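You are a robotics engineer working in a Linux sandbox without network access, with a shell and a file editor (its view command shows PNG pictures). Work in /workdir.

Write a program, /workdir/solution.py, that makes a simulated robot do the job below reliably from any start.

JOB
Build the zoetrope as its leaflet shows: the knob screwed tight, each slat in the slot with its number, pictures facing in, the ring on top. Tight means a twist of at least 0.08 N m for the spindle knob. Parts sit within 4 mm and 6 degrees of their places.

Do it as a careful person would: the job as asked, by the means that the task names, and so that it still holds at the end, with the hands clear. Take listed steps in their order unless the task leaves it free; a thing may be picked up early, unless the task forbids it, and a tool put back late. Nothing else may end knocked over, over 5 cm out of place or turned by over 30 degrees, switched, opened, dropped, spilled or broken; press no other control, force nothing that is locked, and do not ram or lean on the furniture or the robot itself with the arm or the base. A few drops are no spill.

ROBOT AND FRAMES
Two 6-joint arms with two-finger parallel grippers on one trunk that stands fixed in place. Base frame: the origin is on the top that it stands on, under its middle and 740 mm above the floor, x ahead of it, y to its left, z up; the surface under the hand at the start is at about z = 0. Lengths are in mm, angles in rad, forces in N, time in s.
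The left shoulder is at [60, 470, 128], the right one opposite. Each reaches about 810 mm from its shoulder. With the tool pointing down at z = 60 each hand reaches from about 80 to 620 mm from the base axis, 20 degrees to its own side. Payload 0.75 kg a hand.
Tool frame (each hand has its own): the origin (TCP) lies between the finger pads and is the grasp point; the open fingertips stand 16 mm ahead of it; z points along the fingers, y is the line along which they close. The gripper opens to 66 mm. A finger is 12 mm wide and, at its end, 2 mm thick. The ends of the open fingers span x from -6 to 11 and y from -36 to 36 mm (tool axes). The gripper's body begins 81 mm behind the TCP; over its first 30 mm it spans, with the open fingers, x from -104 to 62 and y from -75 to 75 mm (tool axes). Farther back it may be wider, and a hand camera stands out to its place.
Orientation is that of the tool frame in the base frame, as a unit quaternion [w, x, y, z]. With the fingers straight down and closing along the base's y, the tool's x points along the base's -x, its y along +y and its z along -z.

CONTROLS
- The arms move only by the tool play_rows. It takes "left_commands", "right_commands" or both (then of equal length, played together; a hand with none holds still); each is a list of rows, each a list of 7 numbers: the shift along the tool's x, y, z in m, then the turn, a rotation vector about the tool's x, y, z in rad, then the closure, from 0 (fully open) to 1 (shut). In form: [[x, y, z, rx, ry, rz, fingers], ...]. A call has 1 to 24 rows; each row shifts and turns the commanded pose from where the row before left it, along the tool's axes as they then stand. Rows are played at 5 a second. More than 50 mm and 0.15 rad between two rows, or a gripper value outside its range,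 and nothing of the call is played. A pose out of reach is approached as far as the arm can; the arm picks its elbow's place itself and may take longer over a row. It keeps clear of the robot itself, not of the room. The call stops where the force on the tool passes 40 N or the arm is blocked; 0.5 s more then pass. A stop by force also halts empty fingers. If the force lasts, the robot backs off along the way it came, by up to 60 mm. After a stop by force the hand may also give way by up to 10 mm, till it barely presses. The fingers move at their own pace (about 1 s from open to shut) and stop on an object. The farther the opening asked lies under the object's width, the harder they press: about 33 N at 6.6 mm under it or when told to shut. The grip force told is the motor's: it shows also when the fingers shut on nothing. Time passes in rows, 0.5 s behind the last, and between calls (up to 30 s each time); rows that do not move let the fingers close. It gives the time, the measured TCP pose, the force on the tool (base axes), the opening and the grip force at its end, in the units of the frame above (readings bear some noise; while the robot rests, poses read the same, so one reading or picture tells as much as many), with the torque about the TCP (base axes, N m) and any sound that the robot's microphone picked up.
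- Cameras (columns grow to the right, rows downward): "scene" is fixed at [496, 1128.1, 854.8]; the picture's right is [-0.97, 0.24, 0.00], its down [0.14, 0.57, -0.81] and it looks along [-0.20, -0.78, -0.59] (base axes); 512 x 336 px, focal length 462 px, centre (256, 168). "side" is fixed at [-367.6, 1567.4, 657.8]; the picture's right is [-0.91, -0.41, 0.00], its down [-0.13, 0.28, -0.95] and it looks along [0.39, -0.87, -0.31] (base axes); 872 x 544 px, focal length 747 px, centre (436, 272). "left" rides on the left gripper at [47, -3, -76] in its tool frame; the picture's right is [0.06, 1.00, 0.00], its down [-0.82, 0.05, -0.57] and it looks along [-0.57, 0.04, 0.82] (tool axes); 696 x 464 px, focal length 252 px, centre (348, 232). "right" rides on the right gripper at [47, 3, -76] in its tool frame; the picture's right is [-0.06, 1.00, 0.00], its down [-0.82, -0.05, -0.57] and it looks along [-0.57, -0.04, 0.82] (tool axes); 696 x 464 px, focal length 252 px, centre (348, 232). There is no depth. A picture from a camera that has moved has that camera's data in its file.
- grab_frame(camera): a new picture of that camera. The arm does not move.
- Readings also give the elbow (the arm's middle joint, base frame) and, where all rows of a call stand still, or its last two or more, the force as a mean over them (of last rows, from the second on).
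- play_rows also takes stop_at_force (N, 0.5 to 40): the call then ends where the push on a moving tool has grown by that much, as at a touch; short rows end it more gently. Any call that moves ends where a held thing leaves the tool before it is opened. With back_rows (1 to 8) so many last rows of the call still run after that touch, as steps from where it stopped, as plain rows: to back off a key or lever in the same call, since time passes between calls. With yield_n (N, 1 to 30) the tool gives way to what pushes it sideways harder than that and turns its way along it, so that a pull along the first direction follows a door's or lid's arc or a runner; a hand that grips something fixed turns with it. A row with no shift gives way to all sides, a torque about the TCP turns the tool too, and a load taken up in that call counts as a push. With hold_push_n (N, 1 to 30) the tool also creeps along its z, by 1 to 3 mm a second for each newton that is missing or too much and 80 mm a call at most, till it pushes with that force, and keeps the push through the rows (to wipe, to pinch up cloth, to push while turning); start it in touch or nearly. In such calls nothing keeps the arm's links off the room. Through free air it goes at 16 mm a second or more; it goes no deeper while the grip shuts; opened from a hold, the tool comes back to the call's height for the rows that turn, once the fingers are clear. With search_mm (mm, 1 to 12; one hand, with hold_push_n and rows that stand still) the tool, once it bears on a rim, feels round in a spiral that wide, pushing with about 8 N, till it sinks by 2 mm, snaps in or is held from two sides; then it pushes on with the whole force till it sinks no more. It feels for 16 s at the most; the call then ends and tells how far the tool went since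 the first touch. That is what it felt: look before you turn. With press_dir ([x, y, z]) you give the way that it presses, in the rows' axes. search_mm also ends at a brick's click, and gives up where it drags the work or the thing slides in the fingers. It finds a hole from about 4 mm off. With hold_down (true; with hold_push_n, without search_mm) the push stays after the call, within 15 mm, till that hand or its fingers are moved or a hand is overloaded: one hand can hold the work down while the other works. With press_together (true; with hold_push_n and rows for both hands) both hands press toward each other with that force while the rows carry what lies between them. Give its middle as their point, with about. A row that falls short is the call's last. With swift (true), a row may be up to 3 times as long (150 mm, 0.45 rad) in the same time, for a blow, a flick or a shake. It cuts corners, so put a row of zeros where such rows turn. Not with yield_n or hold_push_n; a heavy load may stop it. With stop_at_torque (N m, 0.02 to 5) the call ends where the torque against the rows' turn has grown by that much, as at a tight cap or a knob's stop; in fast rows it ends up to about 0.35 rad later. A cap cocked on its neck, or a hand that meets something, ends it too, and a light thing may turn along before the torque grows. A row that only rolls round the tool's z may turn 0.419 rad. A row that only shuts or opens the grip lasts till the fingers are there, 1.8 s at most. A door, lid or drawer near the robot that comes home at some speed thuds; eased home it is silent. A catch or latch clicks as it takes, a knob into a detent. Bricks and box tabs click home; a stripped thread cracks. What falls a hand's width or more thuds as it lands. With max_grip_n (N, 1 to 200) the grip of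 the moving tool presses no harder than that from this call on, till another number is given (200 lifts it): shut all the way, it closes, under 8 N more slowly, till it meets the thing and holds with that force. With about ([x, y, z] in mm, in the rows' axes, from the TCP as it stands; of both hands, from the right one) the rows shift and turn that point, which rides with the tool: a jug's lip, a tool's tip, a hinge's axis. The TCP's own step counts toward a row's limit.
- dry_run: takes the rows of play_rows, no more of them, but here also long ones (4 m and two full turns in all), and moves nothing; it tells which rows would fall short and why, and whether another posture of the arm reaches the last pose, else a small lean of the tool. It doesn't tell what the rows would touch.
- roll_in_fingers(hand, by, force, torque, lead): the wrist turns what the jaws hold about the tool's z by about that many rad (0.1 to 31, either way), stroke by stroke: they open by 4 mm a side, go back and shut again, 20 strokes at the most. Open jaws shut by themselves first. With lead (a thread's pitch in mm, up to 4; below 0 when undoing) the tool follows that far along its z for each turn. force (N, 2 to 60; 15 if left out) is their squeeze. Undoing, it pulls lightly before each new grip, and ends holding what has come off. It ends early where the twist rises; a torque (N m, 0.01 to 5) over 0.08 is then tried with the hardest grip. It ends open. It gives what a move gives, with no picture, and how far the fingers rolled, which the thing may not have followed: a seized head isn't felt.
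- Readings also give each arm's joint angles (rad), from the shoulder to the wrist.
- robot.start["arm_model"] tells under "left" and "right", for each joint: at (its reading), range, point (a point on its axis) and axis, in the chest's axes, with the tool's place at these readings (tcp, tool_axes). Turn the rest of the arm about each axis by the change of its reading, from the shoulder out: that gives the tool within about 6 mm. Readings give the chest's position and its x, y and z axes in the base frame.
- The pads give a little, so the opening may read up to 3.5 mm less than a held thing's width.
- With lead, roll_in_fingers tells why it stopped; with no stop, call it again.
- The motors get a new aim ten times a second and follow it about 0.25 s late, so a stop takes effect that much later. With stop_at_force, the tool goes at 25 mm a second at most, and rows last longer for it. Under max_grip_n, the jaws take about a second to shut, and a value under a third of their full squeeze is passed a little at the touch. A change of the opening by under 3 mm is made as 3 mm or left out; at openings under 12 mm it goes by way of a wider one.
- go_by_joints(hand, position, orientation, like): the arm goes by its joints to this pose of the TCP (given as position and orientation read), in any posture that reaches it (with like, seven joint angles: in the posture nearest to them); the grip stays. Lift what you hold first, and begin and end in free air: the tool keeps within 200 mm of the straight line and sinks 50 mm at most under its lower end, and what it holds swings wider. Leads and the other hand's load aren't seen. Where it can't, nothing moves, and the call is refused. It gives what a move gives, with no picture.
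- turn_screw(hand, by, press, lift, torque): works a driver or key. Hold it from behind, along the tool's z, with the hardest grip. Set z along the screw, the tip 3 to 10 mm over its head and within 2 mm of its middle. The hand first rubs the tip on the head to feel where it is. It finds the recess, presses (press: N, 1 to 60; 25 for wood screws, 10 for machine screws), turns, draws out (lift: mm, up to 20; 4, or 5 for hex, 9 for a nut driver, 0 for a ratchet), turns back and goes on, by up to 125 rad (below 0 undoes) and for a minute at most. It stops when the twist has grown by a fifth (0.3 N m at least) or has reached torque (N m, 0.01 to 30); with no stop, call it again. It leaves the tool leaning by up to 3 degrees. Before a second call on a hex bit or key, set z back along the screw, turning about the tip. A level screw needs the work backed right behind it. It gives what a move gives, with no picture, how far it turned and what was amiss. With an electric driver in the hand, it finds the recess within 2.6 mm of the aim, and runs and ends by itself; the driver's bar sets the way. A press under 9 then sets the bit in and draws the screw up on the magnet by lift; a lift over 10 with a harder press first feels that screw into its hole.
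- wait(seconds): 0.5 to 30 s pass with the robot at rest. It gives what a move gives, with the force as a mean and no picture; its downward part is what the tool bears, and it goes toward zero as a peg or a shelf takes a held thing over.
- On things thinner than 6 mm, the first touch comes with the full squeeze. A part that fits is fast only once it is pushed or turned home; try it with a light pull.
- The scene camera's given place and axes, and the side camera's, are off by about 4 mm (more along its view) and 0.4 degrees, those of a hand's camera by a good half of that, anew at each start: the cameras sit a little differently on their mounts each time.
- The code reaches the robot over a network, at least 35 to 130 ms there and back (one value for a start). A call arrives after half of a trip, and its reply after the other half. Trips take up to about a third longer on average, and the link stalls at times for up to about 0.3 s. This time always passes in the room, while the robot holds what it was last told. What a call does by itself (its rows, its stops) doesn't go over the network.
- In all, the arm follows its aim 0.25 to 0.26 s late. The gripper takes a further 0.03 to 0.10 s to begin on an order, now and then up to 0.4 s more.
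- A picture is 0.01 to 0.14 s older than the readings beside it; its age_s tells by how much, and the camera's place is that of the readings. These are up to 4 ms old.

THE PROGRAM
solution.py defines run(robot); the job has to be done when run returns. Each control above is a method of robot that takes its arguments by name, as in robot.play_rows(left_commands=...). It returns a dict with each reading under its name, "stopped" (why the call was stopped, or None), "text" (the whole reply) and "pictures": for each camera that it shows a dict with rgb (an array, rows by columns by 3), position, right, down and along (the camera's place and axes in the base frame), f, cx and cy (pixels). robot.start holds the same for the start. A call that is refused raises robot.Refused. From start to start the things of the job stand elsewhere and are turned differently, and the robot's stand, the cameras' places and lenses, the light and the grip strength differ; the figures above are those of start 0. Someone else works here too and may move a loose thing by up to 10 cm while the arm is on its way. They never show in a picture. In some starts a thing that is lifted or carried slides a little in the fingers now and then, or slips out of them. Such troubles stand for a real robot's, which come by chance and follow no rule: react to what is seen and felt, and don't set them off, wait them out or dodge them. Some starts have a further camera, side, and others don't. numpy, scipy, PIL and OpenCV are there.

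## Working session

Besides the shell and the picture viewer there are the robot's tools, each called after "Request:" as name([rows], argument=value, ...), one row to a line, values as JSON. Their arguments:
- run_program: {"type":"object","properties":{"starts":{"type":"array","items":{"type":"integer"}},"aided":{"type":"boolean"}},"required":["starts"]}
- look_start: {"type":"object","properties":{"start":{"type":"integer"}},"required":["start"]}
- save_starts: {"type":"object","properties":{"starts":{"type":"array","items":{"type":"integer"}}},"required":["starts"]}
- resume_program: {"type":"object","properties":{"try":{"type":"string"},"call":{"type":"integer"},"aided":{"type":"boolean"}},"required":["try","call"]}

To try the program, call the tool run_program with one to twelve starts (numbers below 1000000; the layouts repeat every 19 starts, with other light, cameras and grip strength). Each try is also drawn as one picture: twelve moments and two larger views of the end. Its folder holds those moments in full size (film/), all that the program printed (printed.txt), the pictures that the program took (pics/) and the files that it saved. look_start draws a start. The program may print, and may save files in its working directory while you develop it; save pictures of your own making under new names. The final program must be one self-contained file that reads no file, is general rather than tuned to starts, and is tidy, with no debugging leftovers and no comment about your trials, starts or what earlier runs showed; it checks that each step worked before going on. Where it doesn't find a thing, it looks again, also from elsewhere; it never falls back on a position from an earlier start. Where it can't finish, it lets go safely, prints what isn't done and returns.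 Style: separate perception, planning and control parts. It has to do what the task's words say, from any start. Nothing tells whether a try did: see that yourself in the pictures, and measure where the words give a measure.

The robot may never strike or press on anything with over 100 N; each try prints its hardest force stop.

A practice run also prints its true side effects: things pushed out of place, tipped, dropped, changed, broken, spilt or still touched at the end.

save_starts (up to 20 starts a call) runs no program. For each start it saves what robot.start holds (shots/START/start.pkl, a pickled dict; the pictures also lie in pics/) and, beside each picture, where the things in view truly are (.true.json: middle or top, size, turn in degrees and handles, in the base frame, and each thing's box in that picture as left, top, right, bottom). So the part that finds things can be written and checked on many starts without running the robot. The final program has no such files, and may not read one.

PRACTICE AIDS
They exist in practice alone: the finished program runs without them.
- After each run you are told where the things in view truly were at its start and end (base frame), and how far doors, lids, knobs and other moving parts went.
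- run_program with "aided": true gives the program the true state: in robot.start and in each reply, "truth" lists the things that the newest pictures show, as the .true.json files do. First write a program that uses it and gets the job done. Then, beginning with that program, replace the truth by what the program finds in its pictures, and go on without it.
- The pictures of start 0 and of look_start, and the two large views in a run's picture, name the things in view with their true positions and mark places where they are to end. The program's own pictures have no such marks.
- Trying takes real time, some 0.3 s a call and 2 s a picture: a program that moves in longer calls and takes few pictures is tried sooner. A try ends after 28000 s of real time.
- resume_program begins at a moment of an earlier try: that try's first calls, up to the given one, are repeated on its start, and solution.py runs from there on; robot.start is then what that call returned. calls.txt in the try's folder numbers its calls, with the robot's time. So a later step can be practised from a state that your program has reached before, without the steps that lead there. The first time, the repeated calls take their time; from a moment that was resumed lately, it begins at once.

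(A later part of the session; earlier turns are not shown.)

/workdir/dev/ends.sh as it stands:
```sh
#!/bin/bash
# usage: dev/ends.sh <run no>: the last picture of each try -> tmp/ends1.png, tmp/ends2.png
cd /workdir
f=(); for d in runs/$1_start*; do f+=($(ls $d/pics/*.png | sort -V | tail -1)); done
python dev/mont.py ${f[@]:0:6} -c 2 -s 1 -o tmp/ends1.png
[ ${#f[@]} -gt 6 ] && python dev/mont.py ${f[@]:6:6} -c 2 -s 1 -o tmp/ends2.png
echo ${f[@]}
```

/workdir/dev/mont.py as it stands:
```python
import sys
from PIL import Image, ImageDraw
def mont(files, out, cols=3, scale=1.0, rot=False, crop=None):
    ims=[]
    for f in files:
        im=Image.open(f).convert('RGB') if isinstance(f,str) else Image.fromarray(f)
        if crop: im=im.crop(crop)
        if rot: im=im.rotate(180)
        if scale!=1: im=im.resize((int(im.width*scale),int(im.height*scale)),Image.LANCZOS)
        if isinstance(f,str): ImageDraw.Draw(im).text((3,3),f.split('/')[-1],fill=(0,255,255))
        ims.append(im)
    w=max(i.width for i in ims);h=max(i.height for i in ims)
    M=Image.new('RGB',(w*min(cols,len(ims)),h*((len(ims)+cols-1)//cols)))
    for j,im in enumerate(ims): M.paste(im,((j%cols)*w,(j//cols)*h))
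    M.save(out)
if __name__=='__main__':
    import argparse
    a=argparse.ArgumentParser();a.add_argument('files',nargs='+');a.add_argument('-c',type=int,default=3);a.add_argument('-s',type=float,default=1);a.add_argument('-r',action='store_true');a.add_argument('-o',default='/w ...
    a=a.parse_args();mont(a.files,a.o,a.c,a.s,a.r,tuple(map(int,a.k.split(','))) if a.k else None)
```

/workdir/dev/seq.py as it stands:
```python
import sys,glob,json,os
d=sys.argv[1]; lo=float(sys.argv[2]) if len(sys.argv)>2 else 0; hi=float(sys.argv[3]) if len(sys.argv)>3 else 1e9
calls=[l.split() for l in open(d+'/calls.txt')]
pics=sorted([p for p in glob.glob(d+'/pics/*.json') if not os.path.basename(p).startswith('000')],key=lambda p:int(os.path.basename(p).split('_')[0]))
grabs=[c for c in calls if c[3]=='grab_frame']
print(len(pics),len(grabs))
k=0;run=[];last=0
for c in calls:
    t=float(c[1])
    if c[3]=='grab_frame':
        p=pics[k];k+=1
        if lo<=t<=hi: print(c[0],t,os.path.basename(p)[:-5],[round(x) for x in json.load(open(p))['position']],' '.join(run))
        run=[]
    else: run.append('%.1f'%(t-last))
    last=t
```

View /workdir/tmp/m.png

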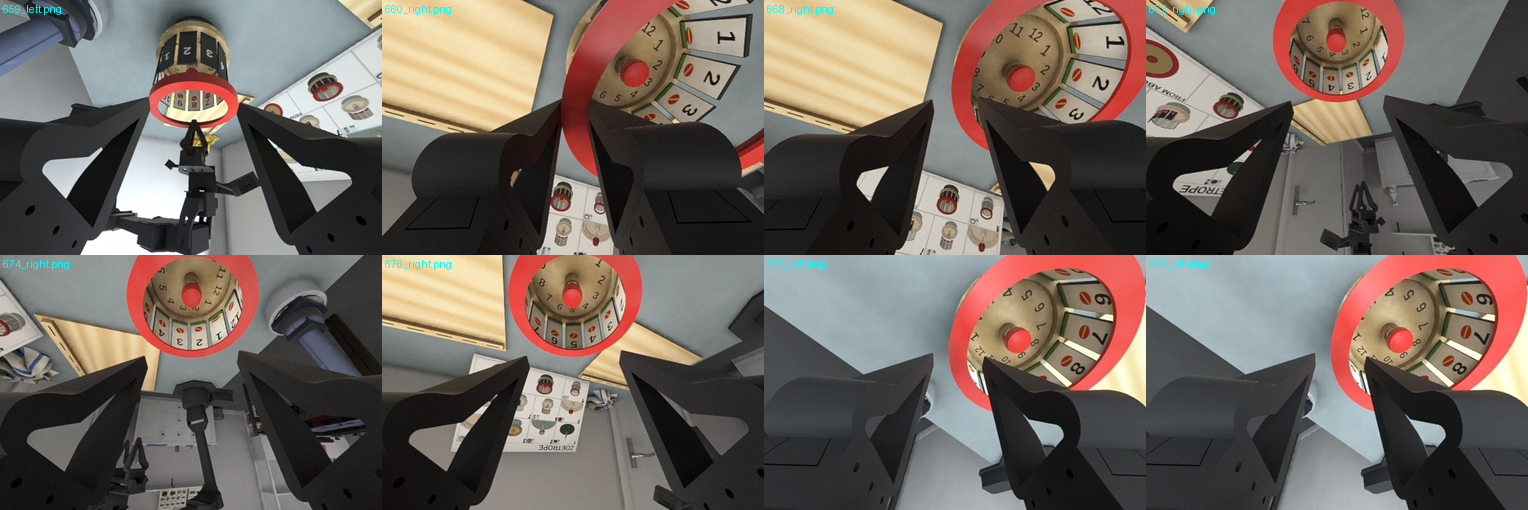

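Request:
run_program(starts=[208,209,210,212,213,214,215,216,218,222,224,230])

```text
start 208: the program ran to its end; ended at 1074 s after 666 calls; force stops 0; side effects: none; picture: runs/053_start208/film.png
truly, at the start (base frame, mm): zoetrope foot middle [360.0, 9.0, 47.0], turned -111.0 degrees; brass bearing middle [472.0, 192.0, 15.0], turned -107.0 degrees; slotted disc middle [244.0, 388.0, 21.0], turned -154.0 degrees; white spacer middle [388.0, 129.0, 6.0], turned 0.0 degrees; picture slat middle [489.0, -231.0, 52.0], turned -91.0 degrees; picture slat middle [506.0, 371.0, 52.0], turned -90.0 degrees; picture slat middle [487.0, -393.0, 52.0], turned -91.0 degrees; picture slat middle [506.0, 209.0, 52.0], turned -90.0 degrees; picture slat middle [507.0, 479.0, 52.0], turned -90.0 degrees; picture slat middle [490.0, -177.0, 52.0], turned -91.0 degrees; picture slat middle [506.0, 317.0, 52.0], turned -90.0 degrees; picture slat middle [487.0, -339.0, 52.0], turned -91.0 degrees; picture slat middle [506.0, 425.0, 52.0], turned -90.0 degrees; picture slat middle [490.0, -123.0, 52.0], turned -91.0 degrees; picture slat middle [488.0, -285.0, 52.0], turned -91.0 degrees; picture slat middle [506.0, 263.0, 52.0], turned -90.0 degrees
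truly, at the end (base frame, mm): zoetrope foot middle [226.0, -4.0, 47.0], turned -106.0 degrees; brass bearing middle [226.0, -4.0, 42.0], turned 29.0 degrees; slotted disc middle [226.0, -4.0, 61.0], turned 91.0 degrees; white spacer middle [226.0, -4.0, 80.0], turned -174.0 degrees; picture slat middle [166.0, 29.0, 95.0], turned 61.0 degrees; picture slat middle [192.0, 54.0, 95.0], turned 31.0 degrees; picture slat middle [225.0, 64.0, 95.0], turned 1.0 degrees; picture slat middle [259.0, 55.0, 95.0], turned -29.0 degrees; picture slat middle [283.0, 30.0, 95.0], turned -59.0 degrees; picture slat middle [293.0, -3.0, 95.0], turned -89.0 degrees; picture slat middle [283.0, -36.0, 95.0], turned -119.0 degrees; picture slat middle [261.0, -62.0, 95.0], turned -149.0 degrees; picture slat middle [227.0, -71.0, 95.0], turned -179.0 degrees; picture slat middle [193.0, -62.0, 95.0], turned 151.0 degrees; picture slat middle [167.0, -39.0, 95.0], turned 121.0 degrees; picture slat middle [160.0, -5.0, 95.0], turned 91.0 degrees
The zoetrope is built.

start 209: the program ran to its end; ended at 1090 s after 688 calls; force stops 0; side effects: none; picture: runs/053_start209/film.png
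truly, at the start (base frame, mm): zoetrope foot middle [236.0, 46.0, 47.0], turned -91.0 degrees; brass bearing middle [360.0, 229.0, 15.0], turned 140.0 degrees; slotted disc middle [152.0, 249.0, 22.0], turned 136.0 degrees; white spacer middle [376.0, 77.0, 6.0], turned -6.0 degrees; picture slat middle [396.0, -218.0, 52.0], turned -89.0 degrees; picture slat middle [411.0, 366.0, 52.0], turned -90.0 degrees; picture slat middle [400.0, -380.0, 52.0], turned -89.0 degrees; picture slat middle [411.0, 204.0, 52.0], turned -90.0 degrees; picture slat middle [411.0, 474.0, 52.0], turned -90.0 degrees; picture slat middle [395.0, -164.0, 52.0], turned -89.0 degrees; picture slat middle [411.0, 312.0, 52.0], turned -90.0 degrees; picture slat middle [399.0, -326.0, 52.0], turned -89.0 degrees; picture slat middle [411.0, 420.0, 52.0], turned -90.0 degrees; picture slat middle [394.0, -110.0, 52.0], turned -89.0 degrees; picture slat middle [398.0, -272.0, 52.0], turned -89.0 degrees; picture slat middle [411.0, 258.0, 52.0], turned -90.0 degrees
truly, at the end (base frame, mm): zoetrope foot middle [226.0, 17.0, 47.0], turned -97.0 degrees; brass bearing middle [226.0, 17.0, 42.0], turned 99.0 degrees; slotted disc middle [226.0, 17.0, 61.0], turned 105.0 degrees; picture slat middle [162.0, 35.0, 95.0], turned 75.0 degrees; picture slat middle [179.0, 65.0, 95.0], turned 45.0 degrees; picture slat middle [209.0, 82.0, 95.0], turned 15.0 degrees; picture slat middle [244.0, 83.0, 95.0], turned -15.0 degrees; picture slat middle [275.0, 65.0, 95.0], turned -45.0 degrees; picture slat middle [290.0, 33.0, 95.0], turned -75.0 degrees; picture slat middle [291.0, -1.0, 95.0], turned -105.0 degrees; picture slat middle [272.0, -30.0, 95.0], turned -135.0 degrees; picture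 slat middle [243.0, -47.0, 95.0], turned -165.0 degrees; picture slat middle [208.0, -48.0, 95.0], turned 165.0 degrees; picture slat middle [178.0, -30.0, 95.0], turned 135.0 degrees; picture slat middle [160.0, 0.0, 95.0], turned 105.0 degrees; top ring middle [225.0, 19.0, 132.0], turned 49.0 degrees
The zoetrope is built.

start 210: the program ran to its end; ended at 997 s after 647 calls; force stops 0; side effects: none; picture: runs/053_start210/film.png
truly, at the start (base frame, mm): zoetrope foot middle [325.0, 26.0, 47.0], turned -74.0 degrees; brass bearing middle [268.0, 428.0, 15.0], turned -29.0 degrees; slotted disc middle [274.0, 234.0, 22.0], turned -169.0 degrees; white spacer middle [459.0, 216.0, 15.0], turned 93.0 degrees; picture slat middle [483.0, -234.0, 52.0], turned -85.0 degrees; picture slat middle [494.0, 356.0, 52.0], turned -85.0 degrees; picture slat middle [497.0, -395.0, 52.0], turned -85.0 degrees; picture slat middle [507.0, 194.0, 52.0], turned -85.0 degrees; picture slat middle [485.0, 463.0, 52.0], turned -85.0 degrees; picture slat middle [479.0, -180.0, 52.0], turned -85.0 degrees; picture slat middle [498.0, 302.0, 52.0], turned -85.0 degrees; picture slat middle [492.0, -341.0, 52.0], turned -85.0 degrees; picture slat middle [489.0, 410.0, 52.0], turned -85.0 degrees; picture slat middle [474.0, -126.0, 52.0], turned -85.0 degrees; picture slat middle [488.0, -287.0, 52.0], turned -85.0 degrees; picture slat middle [502.0, 248.0, 52.0], turned -85.0 degrees
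truly, at the end (base frame, mm): zoetrope foot middle [232.0, 3.0, 47.0], turned -77.0 degrees; brass bearing middle [232.0, 3.0, 42.0], turned -62.0 degrees; slotted disc middle [233.0, 3.0, 61.0], turned 88.0 degrees; white spacer middle [232.0, 3.0, 80.0], turned -46.0 degrees; picture slat middle [175.0, 38.0, 95.0], turned 58.0 degrees; picture slat middle [201.0, 63.0, 95.0], turned 28.0 degrees; picture slat middle [234.0, 69.0, 95.0], turned -2.0 degrees; picture slat middle [269.0, 61.0, 95.0], turned -32.0 degrees; picture slat middle [292.0, 35.0, 95.0], turned -62.0 degrees; picture slat middle [301.0, 1.0, 95.0], turned -92.0 degrees; picture slat middle [289.0, -32.0, 95.0], turned -122.0 degrees; picture slat middle [264.0, -56.0, 95.0], turned -152.0 degrees; picture slat middle [230.0, -64.0, 95.0], turned 178.0 degrees; picture slat middle [197.0, -55.0, 95.0], turned 148.0 degrees; picture slat middle [172.0, -29.0, 95.0], turned 118.0 degrees; picture slat middle [164.0, 5.0, 95.0], turned 88.0 degrees
The zoetrope is built.

start 212: the program ran to its end; ended at 1022 s after 656 calls; force stops 0; side effects: none; picture: runs/053_start212/film.png
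truly, at the start (base frame, mm): zoetrope foot middle [240.0, 34.0, 47.0], turned -98.0 degrees; brass bearing middle [500.0, 504.0, 6.0], turned 149.0 degrees; slotted disc middle [137.0, 232.0, 20.0], turned 20.0 degrees; white spacer middle [227.0, 457.0, 15.0], turned -41.0 degrees; picture slat middle [397.0, -253.0, 52.0], turned -88.0 degrees; picture slat middle [411.0, 366.0, 52.0], turned -90.0 degrees; picture slat middle [403.0, -415.0, 52.0], turned -88.0 degrees; picture slat middle [411.0, 204.0, 52.0], turned -90.0 degrees; picture slat middle [411.0, 474.0, 52.0], turned -90.0 degrees; picture slat middle [395.0, -199.0, 52.0], turned -88.0 degrees; picture slat middle [411.0, 312.0, 52.0], turned -90.0 degrees; picture slat middle [401.0, -361.0, 52.0], turned -88.0 degrees; picture slat middle [411.0, 420.0, 52.0], turned -90.0 degrees; picture slat middle [393.0, -145.0, 52.0], turned -88.0 degrees; picture slat middle [399.0, -307.0, 52.0], turned -88.0 degrees; picture slat middle [411.0, 258.0, 52.0], turned -90.0 degrees
truly, at the end (base frame, mm): zoetrope foot middle [234.0, 1.0, 47.0], turned -109.0 degrees; brass bearing middle [234.0, 1.0, 42.0], turned 121.0 degrees; slotted disc middle [233.0, 1.0, 61.0], turned 91.0 degrees; white spacer middle [233.0, 1.0, 80.0], turned 23.0 degrees; picture slat middle [175.0, 33.0, 95.0], turned 61.0 degrees; picture slat middle [198.0, 59.0, 95.0], turned 31.0 degrees; picture slat middle [232.0, 67.0, 95.0], turned 1.0 degrees; picture slat middle [267.0, 60.0, 95.0], turned -29.0 degrees; picture slat middle [291.0, 35.0, 95.0], turned -59.0 degrees; picture slat middle [299.0, 2.0, 95.0], turned -89.0 degrees; picture slat middle [292.0, -32.0, 95.0], turned -119.0 degrees; picture slat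 middle [269.0, -57.0, 95.0], turned -149.0 degrees; picture slat middle [235.0, -67.0, 95.0], turned -179.0 degrees; picture slat middle [201.0, -58.0, 95.0], turned 151.0 degrees; picture slat middle [176.0, -34.0, 95.0], turned 121.0 degrees; picture slat middle [166.0, 0.0, 95.0], turned 91.0 degrees
The zoetrope is built.

start 213: the program ran to its end; ended at 1043 s after 663 calls; force stops 0; side effects: none; picture: runs/053_start213/film.png
truly, at the start (base frame, mm): zoetrope foot middle [352.0, 42.0, 47.0], turned -75.0 degrees; brass bearing middle [215.0, 426.0, 6.0], turned 131.0 degrees; slotted disc middle [255.0, 282.0, 22.0], turned 79.0 degrees; white spacer middle [290.0, 400.0, 15.0], turned -58.0 degrees; picture slat middle [479.0, -250.0, 52.0], turned -90.0 degrees; picture slat middle [504.0, 372.0, 52.0], turned -92.0 degrees; picture slat middle [480.0, -412.0, 52.0], turned -90.0 degrees; picture slat middle [499.0, 210.0, 52.0], turned -92.0 degrees; picture slat middle [507.0, 480.0, 52.0], turned -92.0 degrees; picture slat middle [479.0, -196.0, 52.0], turned -90.0 degrees; picture slat middle [503.0, 318.0, 52.0], turned -92.0 degrees; picture slat middle [479.0, -358.0, 52.0], turned -90.0 degrees; picture slat middle [506.0, 426.0, 52.0], turned -92.0 degrees; picture slat middle [478.0, -142.0, 52.0], turned -90.0 degrees; picture slat middle [479.0, -304.0, 52.0], turned -90.0 degrees; picture slat middle [501.0, 264.0, 52.0], turned -92.0 degrees
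truly, at the end (base frame, mm): zoetrope foot middle [234.0, 1.0, 47.0], turned -69.0 degrees; brass bearing middle [234.0, 1.0, 42.0], turned 119.0 degrees; slotted disc middle [234.0, 1.0, 61.0], turned 89.0 degrees; white spacer middle [234.0, 1.0, 80.0], turned 132.0 degrees; picture slat middle [176.0, 36.0, 95.0], turned 59.0 degrees; picture slat middle [201.0, 61.0, 95.0], turned 29.0 degrees; picture slat middle [235.0, 70.0, 95.0], turned -1.0 degrees; picture slat middle [269.0, 60.0, 95.0], turned -31.0 degrees; picture slat middle [294.0, 34.0, 95.0], turned -61.0 degrees; picture slat middle [302.0, 0.0, 95.0], turned -91.0 degrees; picture slat middle [292.0, -34.0, 95.0], turned -121.0 degrees; picture slat middle [267.0, -58.0, 95.0], turned -151.0 degrees; picture slat middle [233.0, -65.0, 95.0], turned 179.0 degrees; picture slat middle [200.0, -56.0, 95.0], turned 149.0 degrees; picture slat middle [175.0, -32.0, 95.0], turned 119.0 degrees; picture slat middle [166.0, 2.0, 95.0], turned 89.0 degrees
The zoetrope is built.

start 214: the program ran to its end; ended at 973 s after 619 calls; force stops 0; side effects: none; picture: runs/053_start214/film.png
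truly, at the start (base frame, mm): zoetrope foot middle [266.0, 95.0, 47.0], turned -95.0 degrees; brass bearing middle [254.0, 453.0, 15.0], turned -164.0 degrees; slotted disc middle [311.0, 319.0, 22.0], turned -90.0 degrees; white spacer middle [113.0, 248.0, 6.0], turned -132.0 degrees; picture slat middle [431.0, -198.0, 52.0], turned -90.0 degrees; picture slat middle [461.0, 416.0, 52.0], turned -90.0 degrees; picture slat middle [430.0, -360.0, 52.0], turned -90.0 degrees; picture slat middle [461.0, 254.0, 52.0], turned -90.0 degrees; picture slat middle [461.0, 524.0, 52.0], turned -90.0 degrees; picture slat middle [431.0, -144.0, 52.0], turned -90.0 degrees; picture slat middle [461.0, 362.0, 52.0], turned -90.0 degrees; picture slat middle [430.0, -306.0, 52.0], turned -90.0 degrees; picture slat middle [461.0, 470.0, 52.0], turned -90.0 degrees; picture slat middle [431.0, -90.0, 52.0], turned -90.0 degrees; picture slat middle [431.0, -252.0, 52.0], turned -90.0 degrees; picture slat middle [461.0, 308.0, 52.0], turned -90.0 degrees
truly, at the end (base frame, mm): zoetrope foot middle [232.0, 19.0, 47.0], turned -98.0 degrees; brass bearing middle [232.0, 19.0, 42.0], turned 141.0 degrees; slotted disc middle [232.0, 19.0, 61.0], turned 103.0 degrees; white spacer middle [232.0, 19.0, 80.0], turned 149.0 degrees; picture slat middle [168.0, 38.0, 95.0], turned 73.0 degrees; picture slat middle [185.0, 69.0, 95.0], turned 43.0 degrees; picture slat middle [216.0, 86.0, 95.0], turned 13.0 degrees; picture slat middle [252.0, 85.0, 95.0], turned -17.0 degrees; picture slat middle [282.0, 65.0, 95.0], turned -47.0 degrees; picture slat middle [298.0, 34.0, 95.0], turned -77.0 degrees; picture slat middle [297.0, 0.0, 95.0], turned -107.0 degrees; picture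 slat middle [278.0, -31.0, 95.0], turned -137.0 degrees; picture slat middle [247.0, -47.0, 95.0], turned -167.0 degrees; picture slat middle [212.0, -46.0, 95.0], turned 163.0 degrees; picture slat middle [182.0, -27.0, 95.0], turned 134.0 degrees; picture slat middle [167.0, 3.0, 95.0], turned 103.0 degrees
The zoetrope is built.

start 215: the program ran to its end; ended at 1003 s after 640 calls; force stops 0; side effects: none; picture: runs/053_start215/film.png
truly, at the start (base frame, mm): zoetrope foot middle [318.0, 49.0, 47.0], turned -84.0 degrees; brass bearing middle [337.0, 438.0, 15.0], turned -171.0 degrees; slotted disc middle [227.0, 248.0, 21.0], turned -17.0 degrees; white spacer middle [242.0, 394.0, 15.0], turned 99.0 degrees; picture slat middle [511.0, -244.0, 52.0], turned -90.0 degrees; picture slat middle [495.0, 356.0, 52.0], turned -93.0 degrees; picture slat middle [511.0, -406.0, 52.0], turned -90.0 degrees; picture slat middle [487.0, 194.0, 52.0], turned -93.0 degrees; picture slat middle [500.0, 464.0, 52.0], turned -93.0 degrees; picture slat middle [511.0, -190.0, 52.0], turned -90.0 degrees; picture slat middle [492.0, 302.0, 52.0], turned -93.0 degrees; picture slat middle [511.0, -352.0, 52.0], turned -90.0 degrees; picture slat middle [497.0, 410.0, 52.0], turned -93.0 degrees; picture slat middle [511.0, -136.0, 52.0], turned -90.0 degrees; picture slat middle [511.0, -298.0, 52.0], turned -90.0 degrees; picture slat middle [490.0, 248.0, 52.0], turned -93.0 degrees
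truly, at the end (base frame, mm): zoetrope foot middle [229.0, -1.0, 47.0], turned -89.0 degrees; brass bearing middle [229.0, -1.0, 42.0], turned 129.0 degrees; slotted disc middle [229.0, -1.0, 61.0], turned 89.0 degrees; white spacer middle [229.0, -1.0, 80.0], turned -20.0 degrees; picture slat middle [172.0, 33.0, 95.0], turned 59.0 degrees; picture slat middle [197.0, 57.0, 95.0], turned 29.0 degrees; picture slat middle [230.0, 68.0, 95.0], turned -1.0 degrees; picture slat middle [265.0, 58.0, 95.0], turned -31.0 degrees; picture slat middle [288.0, 32.0, 95.0], turned -61.0 degrees; picture slat middle [297.0, -2.0, 95.0], turned -91.0 degrees; picture slat middle [287.0, -36.0, 95.0], turned -121.0 degrees; picture slat middle [262.0, -60.0, 95.0], turned -151.0 degrees; picture slat middle [228.0, -67.0, 95.0], turned 179.0 degrees; picture slat middle [195.0, -58.0, 95.0], turned 149.0 degrees; picture slat middle [170.0, -34.0, 95.0], turned 119.0 degrees; picture slat middle [161.0, 0.0, 95.0], turned 89.0 degrees
The zoetrope is built.

start 216: the program ran to its end; ended at 1059 s after 685 calls; force stops 0; side effects: none; picture: runs/053_start216/film.png
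truly, at the start (base frame, mm): zoetrope foot middle [336.0, 25.0, 47.0], turned -82.0 degrees; brass bearing middle [292.0, 445.0, 15.0], turned -152.0 degrees; slotted disc middle [330.0, 267.0, 22.0], turned -89.0 degrees; white spacer middle [205.0, 411.0, 9.0], turned 89.0 degrees; picture slat middle [511.0, -244.0, 52.0], turned -90.0 degrees; picture slat middle [479.0, 367.0, 52.0], turned -89.0 degrees; picture slat middle [511.0, -406.0, 52.0], turned -90.0 degrees; picture slat middle [481.0, 205.0, 52.0], turned -89.0 degrees; picture slat middle [477.0, 474.0, 52.0], turned -89.0 degrees; picture slat middle [511.0, -190.0, 52.0], turned -90.0 degrees; picture slat middle [479.0, 313.0, 52.0], turned -89.0 degrees; picture slat middle [511.0, -352.0, 52.0], turned -90.0 degrees; picture slat middle [478.0, 420.0, 52.0], turned -89.0 degrees; picture slat middle [511.0, -136.0, 52.0], turned -90.0 degrees; picture slat middle [511.0, -298.0, 52.0], turned -90.0 degrees; picture slat middle [480.0, 259.0, 52.0], turned -89.0 degrees
truly, at the end (base frame, mm): zoetrope foot middle [281.0, -2.0, 47.0], turned -83.0 degrees; brass bearing middle [280.0, -2.0, 42.0], turned 176.0 degrees; slotted disc middle [280.0, -2.0, 61.0], turned 90.0 degrees; white spacer middle [280.0, -2.0, 80.0], turned 45.0 degrees; picture slat middle [223.0, 32.0, 95.0], turned 60.0 degrees; picture slat middle [246.0, 58.0, 95.0], turned 30.0 degrees; picture slat middle [280.0, 67.0, 95.0], turned 0.0 degrees; picture slat middle [315.0, 57.0, 95.0], turned -30.0 degrees; picture slat middle [338.0, 31.0, 95.0], turned -60.0 degrees; picture slat middle [347.0, -2.0, 95.0], turned -90.0 degrees; picture slat middle [338.0, -36.0, 95.0], turned -120.0 degrees; picture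 slat middle [314.0, -61.0, 95.0], turned -150.0 degrees; picture slat middle [280.0, -68.0, 95.0], turned 180.0 degrees; picture slat middle [246.0, -60.0, 95.0], turned 150.0 degrees; picture slat middle [222.0, -35.0, 95.0], turned 120.0 degrees; picture slat middle [214.0, -1.0, 95.0], turned 90.0 degrees
The zoetrope is built.

start 218: the program ran to its end; ended at 1480 s after 882 calls; force stops 0; side effects: none; picture: runs/053_start218/film.png
truly, at the start (base frame, mm): zoetrope foot middle [350.0, 39.0, 47.0], turned -77.0 degrees; slotted disc middle [249.0, 420.0, 21.0], turned 11.0 degrees; white spacer middle [702.0, 278.0, 6.0], turned 79.0 degrees; picture slat middle [497.0, -230.0, 52.0], turned -86.0 degrees; picture slat middle [511.0, 366.0, 52.0], turned -90.0 degrees; picture slat middle [508.0, -391.0, 52.0], turned -86.0 degrees; picture slat middle [511.0, 204.0, 52.0], turned -90.0 degrees; picture slat middle [511.0, 474.0, 52.0], turned -90.0 degrees; picture slat middle [494.0, -176.0, 52.0], turned -86.0 degrees; picture slat middle [511.0, 312.0, 52.0], turned -90.0 degrees; picture slat middle [504.0, -338.0, 52.0], turned -86.0 degrees; picture slat middle [511.0, 420.0, 52.0], turned -90.0 degrees; picture slat middle [490.0, -122.0, 52.0], turned -86.0 degrees; picture slat middle [501.0, -284.0, 52.0], turned -86.0 degrees; picture slat middle [511.0, 258.0, 52.0], turned -90.0 degrees; top ring middle [320.0, -173.0, 17.0], turned -106.0 degrees
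truly, at the end (base frame, mm): zoetrope foot middle [224.0, -2.0, 47.0], turned -74.0 degrees; slotted disc middle [224.0, -2.0, 61.0], turned 89.0 degrees; white spacer middle [224.0, -2.0, 80.0], turned 44.0 degrees; picture slat middle [167.0, 32.0, 95.0], turned 59.0 degrees; picture slat middle [192.0, 56.0, 95.0], turned 29.0 degrees; picture slat middle [225.0, 66.0, 95.0], turned -1.0 degrees; picture slat middle [259.0, 56.0, 95.0], turned -31.0 degrees; picture slat middle [284.0, 31.0, 95.0], turned -61.0 degrees; picture slat middle [293.0, -3.0, 95.0], turned -91.0 degrees; picture slat middle [283.0, -37.0, 95.0], turned -121.0 degrees; picture slat middle [257.0, -62.0, 95.0], turned -151.0 degrees; picture slat middle [223.0, -70.0, 95.0], turned 179.0 degrees; picture slat middle [190.0, -59.0, 95.0], turned 149.0 degrees; picture slat middle [166.0, -34.0, 95.0], turned 119.0 degrees; picture slat middle [158.0, 0.0, 95.0], turned 89.0 degrees; top ring middle [225.0, -2.0, 132.0], turned -119.0 degrees
The zoetrope is built.

start 222: the program ran to its end; ended at 1019 s after 662 calls; force stops 0; side effects: none; picture: runs/053_start222/film.png
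truly, at the start (base frame, mm): zoetrope foot middle [307.0, 90.0, 47.0], turned -74.0 degrees; brass bearing middle [241.0, 526.0, 15.0], turned -160.0 degrees; slotted disc middle [284.0, 321.0, 22.0], turned -88.0 degrees; white spacer middle [163.0, 242.0, 9.0], turned 102.0 degrees; picture slat middle [452.0, -171.0, 52.0], turned -90.0 degrees; picture slat middle [431.0, 422.0, 52.0], turned -88.0 degrees; picture slat middle [451.0, -333.0, 52.0], turned -90.0 degrees; picture slat middle [436.0, 260.0, 52.0], turned -88.0 degrees; picture slat middle [427.0, 530.0, 52.0], turned -88.0 degrees; picture slat middle [453.0, -117.0, 52.0], turned -90.0 degrees; picture slat middle [432.0, 368.0, 52.0], turned -88.0 degrees; picture slat middle [452.0, -279.0, 52.0], turned -90.0 degrees; picture slat middle [429.0, 476.0, 52.0], turned -88.0 degrees; picture slat middle [453.0, -63.0, 52.0], turned -90.0 degrees; picture slat middle [452.0, -225.0, 52.0], turned -90.0 degrees; picture slat middle [434.0, 314.0, 52.0], turned -88.0 degrees
truly, at the end (base frame, mm): zoetrope foot middle [235.0, 45.0, 47.0], turned -73.0 degrees; brass bearing middle [235.0, 45.0, 42.0], turned 162.0 degrees; slotted disc middle [235.0, 45.0, 61.0], turned 120.0 degrees; white spacer middle [235.0, 45.0, 80.0], turned -60.0 degrees; picture slat middle [169.0, 46.0, 95.0], turned 90.0 degrees; picture slat middle [178.0, 79.0, 95.0], turned 60.0 degrees; picture slat middle [201.0, 104.0, 95.0], turned 30.0 degrees; picture slat middle [235.0, 113.0, 95.0], turned 0.0 degrees; picture slat middle [268.0, 102.0, 95.0], turned -30.0 degrees; picture slat middle [293.0, 79.0, 95.0], turned -60.0 degrees; picture slat middle [303.0, 45.0, 95.0], turned -90.0 degrees; picture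 slat middle [292.0, 12.0, 95.0], turned -120.0 degrees; picture slat middle [269.0, -14.0, 95.0], turned -150.0 degrees; picture slat middle [235.0, -21.0, 95.0], turned 180.0 degrees; picture slat middle [202.0, -12.0, 95.0], turned 150.0 degrees; picture slat middle [177.0, 13.0, 95.0], turned 120.0 degrees
The zoetrope is built.

start 224: the program ran to its end; ended at 1157 s after 699 calls; force stops 0; side effects: none; picture: runs/053_start224/film.png
truly, at the start (base frame, mm): zoetrope foot middle [314.0, 6.0, 47.0], turned -117.0 degrees; brass bearing middle [428.0, 229.0, 15.0], turned -141.0 degrees; slotted disc middle [242.0, 399.0, 22.0], turned 92.0 degrees; white spacer middle [632.0, 456.0, 6.0], turned -130.0 degrees; picture slat middle [506.0, -249.0, 52.0], turned -92.0 degrees; picture slat middle [480.0, 352.0, 52.0], turned -96.0 degrees; picture slat middle [463.0, 191.0, 52.0], turned -96.0 degrees; picture slat middle [491.0, 460.0, 52.0], turned -96.0 degrees; picture slat middle [508.0, -195.0, 52.0], turned -92.0 degrees; picture slat middle [474.0, 299.0, 52.0], turned -96.0 degrees; picture slat middle [502.0, -357.0, 52.0], turned -92.0 degrees; picture slat middle [485.0, 406.0, 52.0], turned -96.0 degrees; picture slat middle [510.0, -141.0, 52.0], turned -92.0 degrees; picture slat middle [504.0, -303.0, 52.0], turned -92.0 degrees; picture slat middle [469.0, 245.0, 52.0], turned -96.0 degrees; top ring middle [328.0, -222.0, 17.0], turned -161.0 degrees
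truly, at the end (base frame, mm): zoetrope foot middle [225.0, 0.0, 47.0], turned -110.0 degrees; brass bearing middle [225.0, -1.0, 42.0], turned 78.0 degrees; slotted disc middle [225.0, 0.0, 61.0], turned 90.0 degrees; white spacer middle [225.0, 0.0, 80.0], turned 95.0 degrees; picture slat middle [167.0, 33.0, 95.0], turned 60.0 degrees; picture slat middle [191.0, 58.0, 95.0], turned 30.0 degrees; picture slat middle [225.0, 67.0, 95.0], turned 0.0 degrees; picture slat middle [258.0, 59.0, 95.0], turned -30.0 degrees; picture slat middle [284.0, 34.0, 95.0], turned -60.0 degrees; picture slat middle [293.0, -1.0, 95.0], turned -90.0 degrees; picture slat middle [284.0, -35.0, 95.0], turned -120.0 degrees; picture slat middle [259.0, -59.0, 95.0], turned -150.0 degrees; picture slat middle [225.0, -67.0, 95.0], turned 180.0 degrees; picture slat middle [191.0, -58.0, 95.0], turned 150.0 degrees; picture slat middle [167.0, -33.0, 95.0], turned 120.0 degrees; picture slat middle [157.0, -1.0, 95.0], turned 90.0 degrees
The zoetrope is built.

start 230: the program ran to its end; ended at 1088 s after 679 calls; force stops 0; side effects: none; picture: runs/053_start230/film.png
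truly, at the start (base frame, mm): zoetrope foot middle [324.0, 34.0, 47.0], turned -92.0 degrees; brass bearing middle [198.0, 327.0, 6.0], turned 94.0 degrees; slotted disc middle [228.0, 208.0, 21.0], turned 83.0 degrees; white spacer middle [208.0, 412.0, 9.0], turned 89.0 degrees; picture slat middle [498.0, -254.0, 52.0], turned -89.0 degrees; picture slat middle [484.0, 373.0, 52.0], turned -85.0 degrees; picture slat middle [499.0, -416.0, 52.0], turned -89.0 degrees; picture slat middle [498.0, 211.0, 52.0], turned -85.0 degrees; picture slat middle [475.0, 480.0, 52.0], turned -85.0 degrees; picture slat middle [498.0, -200.0, 52.0], turned -89.0 degrees; picture slat middle [489.0, 319.0, 52.0], turned -85.0 degrees; picture slat middle [499.0, -362.0, 52.0], turned -89.0 degrees; picture slat middle [480.0, 427.0, 52.0], turned -85.0 degrees; picture slat middle [497.0, -146.0, 52.0], turned -89.0 degrees; picture slat middle [498.0, -308.0, 52.0], turned -89.0 degrees; picture slat middle [494.0, 265.0, 52.0], turned -85.0 degrees
truly, at the end (base frame, mm): zoetrope foot middle [238.0, -1.0, 47.0], turned -90.0 degrees; brass bearing middle [238.0, -1.0, 42.0], turned 164.0 degrees; slotted disc middle [238.0, -1.0, 61.0], turned 87.0 degrees; white spacer middle [238.0, -1.0, 80.0], turned 16.0 degrees; picture slat middle [183.0, 35.0, 95.0], turned 57.0 degrees; picture slat middle [208.0, 58.0, 95.0], turned 27.0 degrees; picture slat middle [242.0, 67.0, 95.0], turned -3.0 degrees; picture slat middle [275.0, 56.0, 95.0], turned -33.0 degrees; picture slat middle [297.0, 29.0, 95.0], turned -63.0 degrees; picture slat middle [306.0, -4.0, 95.0], turned -93.0 degrees; picture slat middle [295.0, -38.0, 95.0], turned -123.0 degrees; picture slat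 middle [269.0, -61.0, 95.0], turned -153.0 degrees; picture slat middle [235.0, -69.0, 95.0], turned 177.0 degrees; picture slat middle [203.0, -56.0, 95.0], turned 147.0 degrees; picture slat middle [179.0, -31.0, 95.0], turned 117.0 degrees; picture slat middle [172.0, 3.0, 95.0], turned 87.0 degrees
The zoetrope is built.
```

```bash
cd /workdir; dev/ends.sh 053; for d in runs/053_start*; do echo $d $(grep -c grab_frame $d/calls.txt) $(cat $d/printed.txt); done;  python dev/seq.py runs/053_start218 85 900 | awk '{printf "%s %s %s%s%s n=%d | ", $2,$3,$4,$5,$6,NF-6} END{print ""}'
```

```text
runs/053_start208/pics/720_right.png runs/053_start209/pics/742_right.png runs/053_start210/pics/696_right.png runs/053_start212/pics/706_right.png runs/053_start213/pics/717_right.png runs/053_start214/pics/668_right.png runs/053_start215/pics/692_right.png runs/053_start216/pics/737_left.png runs/053_start218/pics/941_left.png runs/053_start222/pics/713_right.png runs/053_start224/pics/754_left.png runs/053_start230/pics/732_left.png
runs/053_start208 108 The zoetrope is built.
runs/053_start209 125 The zoetrope is built.
runs/053_start210 103 The zoetrope is built.
runs/053_start212 110 The zoetrope is built.
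runs/053_start213 105 The zoetrope is built.
runs/053_start214 99 The zoetrope is built.
runs/053_start215 101 The zoetrope is built.
runs/053_start216 111 The zoetrope is built.
runs/053_start218 168 The zoetrope is built.
runs/053_start222 109 The zoetrope is built.
runs/053_start224 115 The zoetrope is built.
runs/053_start230 108 The zoetrope is built.
168   n=-4 | 85.7 062_left [336,400,212] n=1 | 91.2 066_right [346,-380,205] n=2 | 93.4 068_right [339,-261,206] n=1 | 96.0 071_right [271,-227,263] n=1 | 100.2 073_right [504,-465,171] n=1 | 106.4 077_left [431,366,232] n=2 | 108.2 079_left [428,445,229] n=1 | 114.1 083_right [428,-480,170] n=2 | 117.5 086_right [426,-283,221] n=1 | 123.1 089_left [434,277,229] n=2 | 129.3 093_right [512,-462,150] n=2 | 135.6 097_left [427,486,226] n=2 | 141.2 101_right [461,-488,298] n=2 | 143.4 103_right [462,-438,303] n=1 | 148.1 105_right [137,-204,379] n=1 | 150.4 108_right [179,-305,403] n=1 | 153.1 110_right [205,-450,402] n=1 | 155.5 112_right [399,-469,382] n=1 | 157.9 114_right [344,-309,390] n=1 | 160.0 117_right [254,-403,280] n=1 | 164.6 119_right [464,-327,224] n=1 | 171.8 123_right [568,-453,154] n=2 | 180.1 127_right [13,-251,377] n=2 | 183.1 129_right [230,-290,334] n=1 | 185.8 131_right [437,-386,313] n=1 | 188.8 133_right [302,-168,366] n=1 | 193.1 136_right [359,-390,131] n=1 | 197.3 138_right [521,-500,169] n=1 | 204.2 142_left [140,205,385] n=2 | 206.2 144_left [181,308,407] n=1 | 208.9 146_left [203,452,397] n=1 | 211.4 148_left [398,467,384] n=1 | 213.8 150_left [343,313,392] n=1 | 216.0 153_left [254,397,281] n=1 | 219.5 155_left [427,404,229] n=1 | 222.8 157_left [447,399,231] n=1 | 229.9 161_right [504,-454,178] n=2 | 237.5 164_left [437,312,232] n=2 | 239.2 166_left [430,220,233] n=1 | 244.6 169_left [16,253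,381] n=1 | 247.6 171_left [229,288,334] n=1 | 250.9 173_left [244,550,378] n=1 | 253.3 175_left [422,538,312] n=1 | 255.7 177_left [434,386,312] n=1 | 258.8 180_left [305,175,374] n=1 | 265.9 183_right [543,-488,167] n=2 | 269.5 185_right [468,-509,170] n=1 | 271.2 187_right [542,-503,172] n=1 | 278.8 191_left [434,356,233] n=2 | 283.0 193_left [570,383,159] n=1 | 289.3 196_right [358,-319,179] n=2 | 294.9 200_left [487,413,299] n=2 | 295.9 202_left [490,423,304] n=1 | 328.1 215_left [496,424,305] n=10 | 329.1 217_left [497,435,302] n=1 | 331.4 219_left [584,417,157] n=1 | 334.9 222_left [603,398,107] n=2 | 363.1 238_left [568,384,159] n=14 | 368.0 242_left [635,358,75] n=2 | 429.4 272_left [495,425,307] n=27 | 430.4 274_left [495,437,306] n=1 | 457.1 286_left [495,426,305] n=10 | 458.1 288_left [495,434,304] n=1 | 464.7 292_left [325,81,193] n=2 | 491.3 313_left [191,94,254] n=19 | 493.7 315_left [146,56,224] n=1 | 498.4 318_left [168,310,142] n=2 | 509.6 326_left [214,41,198] n=7 | 541.0 338_left [200,40,207] n=9 | 546.5 341_left [207,452,150] n=2 | 559.8 350_left [194,-23,221] n=8 | 563.5 352_right [155,-199,152] n=1 | 586.7 368_left [187,96,302] n=14 | 589.3 370_left [144,59,273] n=1 | 596.1 373_right [223,-201,321] n=2 | 598.3 376_right [249,-98,262] n=1 | 602.1 378_right [177,-30,279] n=1 | 610.0 382_left [186,259,141] n=3 | 612.6 385_left [178,266,175] n=2 | 615.0 387_left [112,266,309] n=1 | 618.3 389_left [209,320,302] n=1 | 621.9 391_left [190,339,174] n=1 | 626.6 394_left [190,305,143] n=2 | 638.2 403_left [213,45,202] n=7 | 652.6 418_left [211,45,214] n=14 | 660.4 422_right [385,-340,148] n=3 | 676.3 433_right [267,21,198] n=9 | 692.2 444_right [266,26,181] n=10 | 706.2 453_right [265,24,175] n=7 | 720.3 461_right [266,24,176] n=7 | 737.1 472_right [265,26,175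] n=10 | 752.3 482_right [265,24,178] n=8 | 764.8 488_right [266,25,176] n=5 | 780.5 499_right [266,25,177] n=9 | 791.8 508_right [224,-51,223] n=8 | 796.7 511_right [231,-78,196] n=2 | 817.1 525_left [157,186,227] n=13 | 827.5 530_right [506,-186,210] n=3 | 849.6 544_right [132,-43,228] n=13 | 864.8 557_right [183,-69,252] n=12 | 876.5 562_left [516,333,219] n=3 | 899.4 574_left [135,49,236] n=11 | 
```

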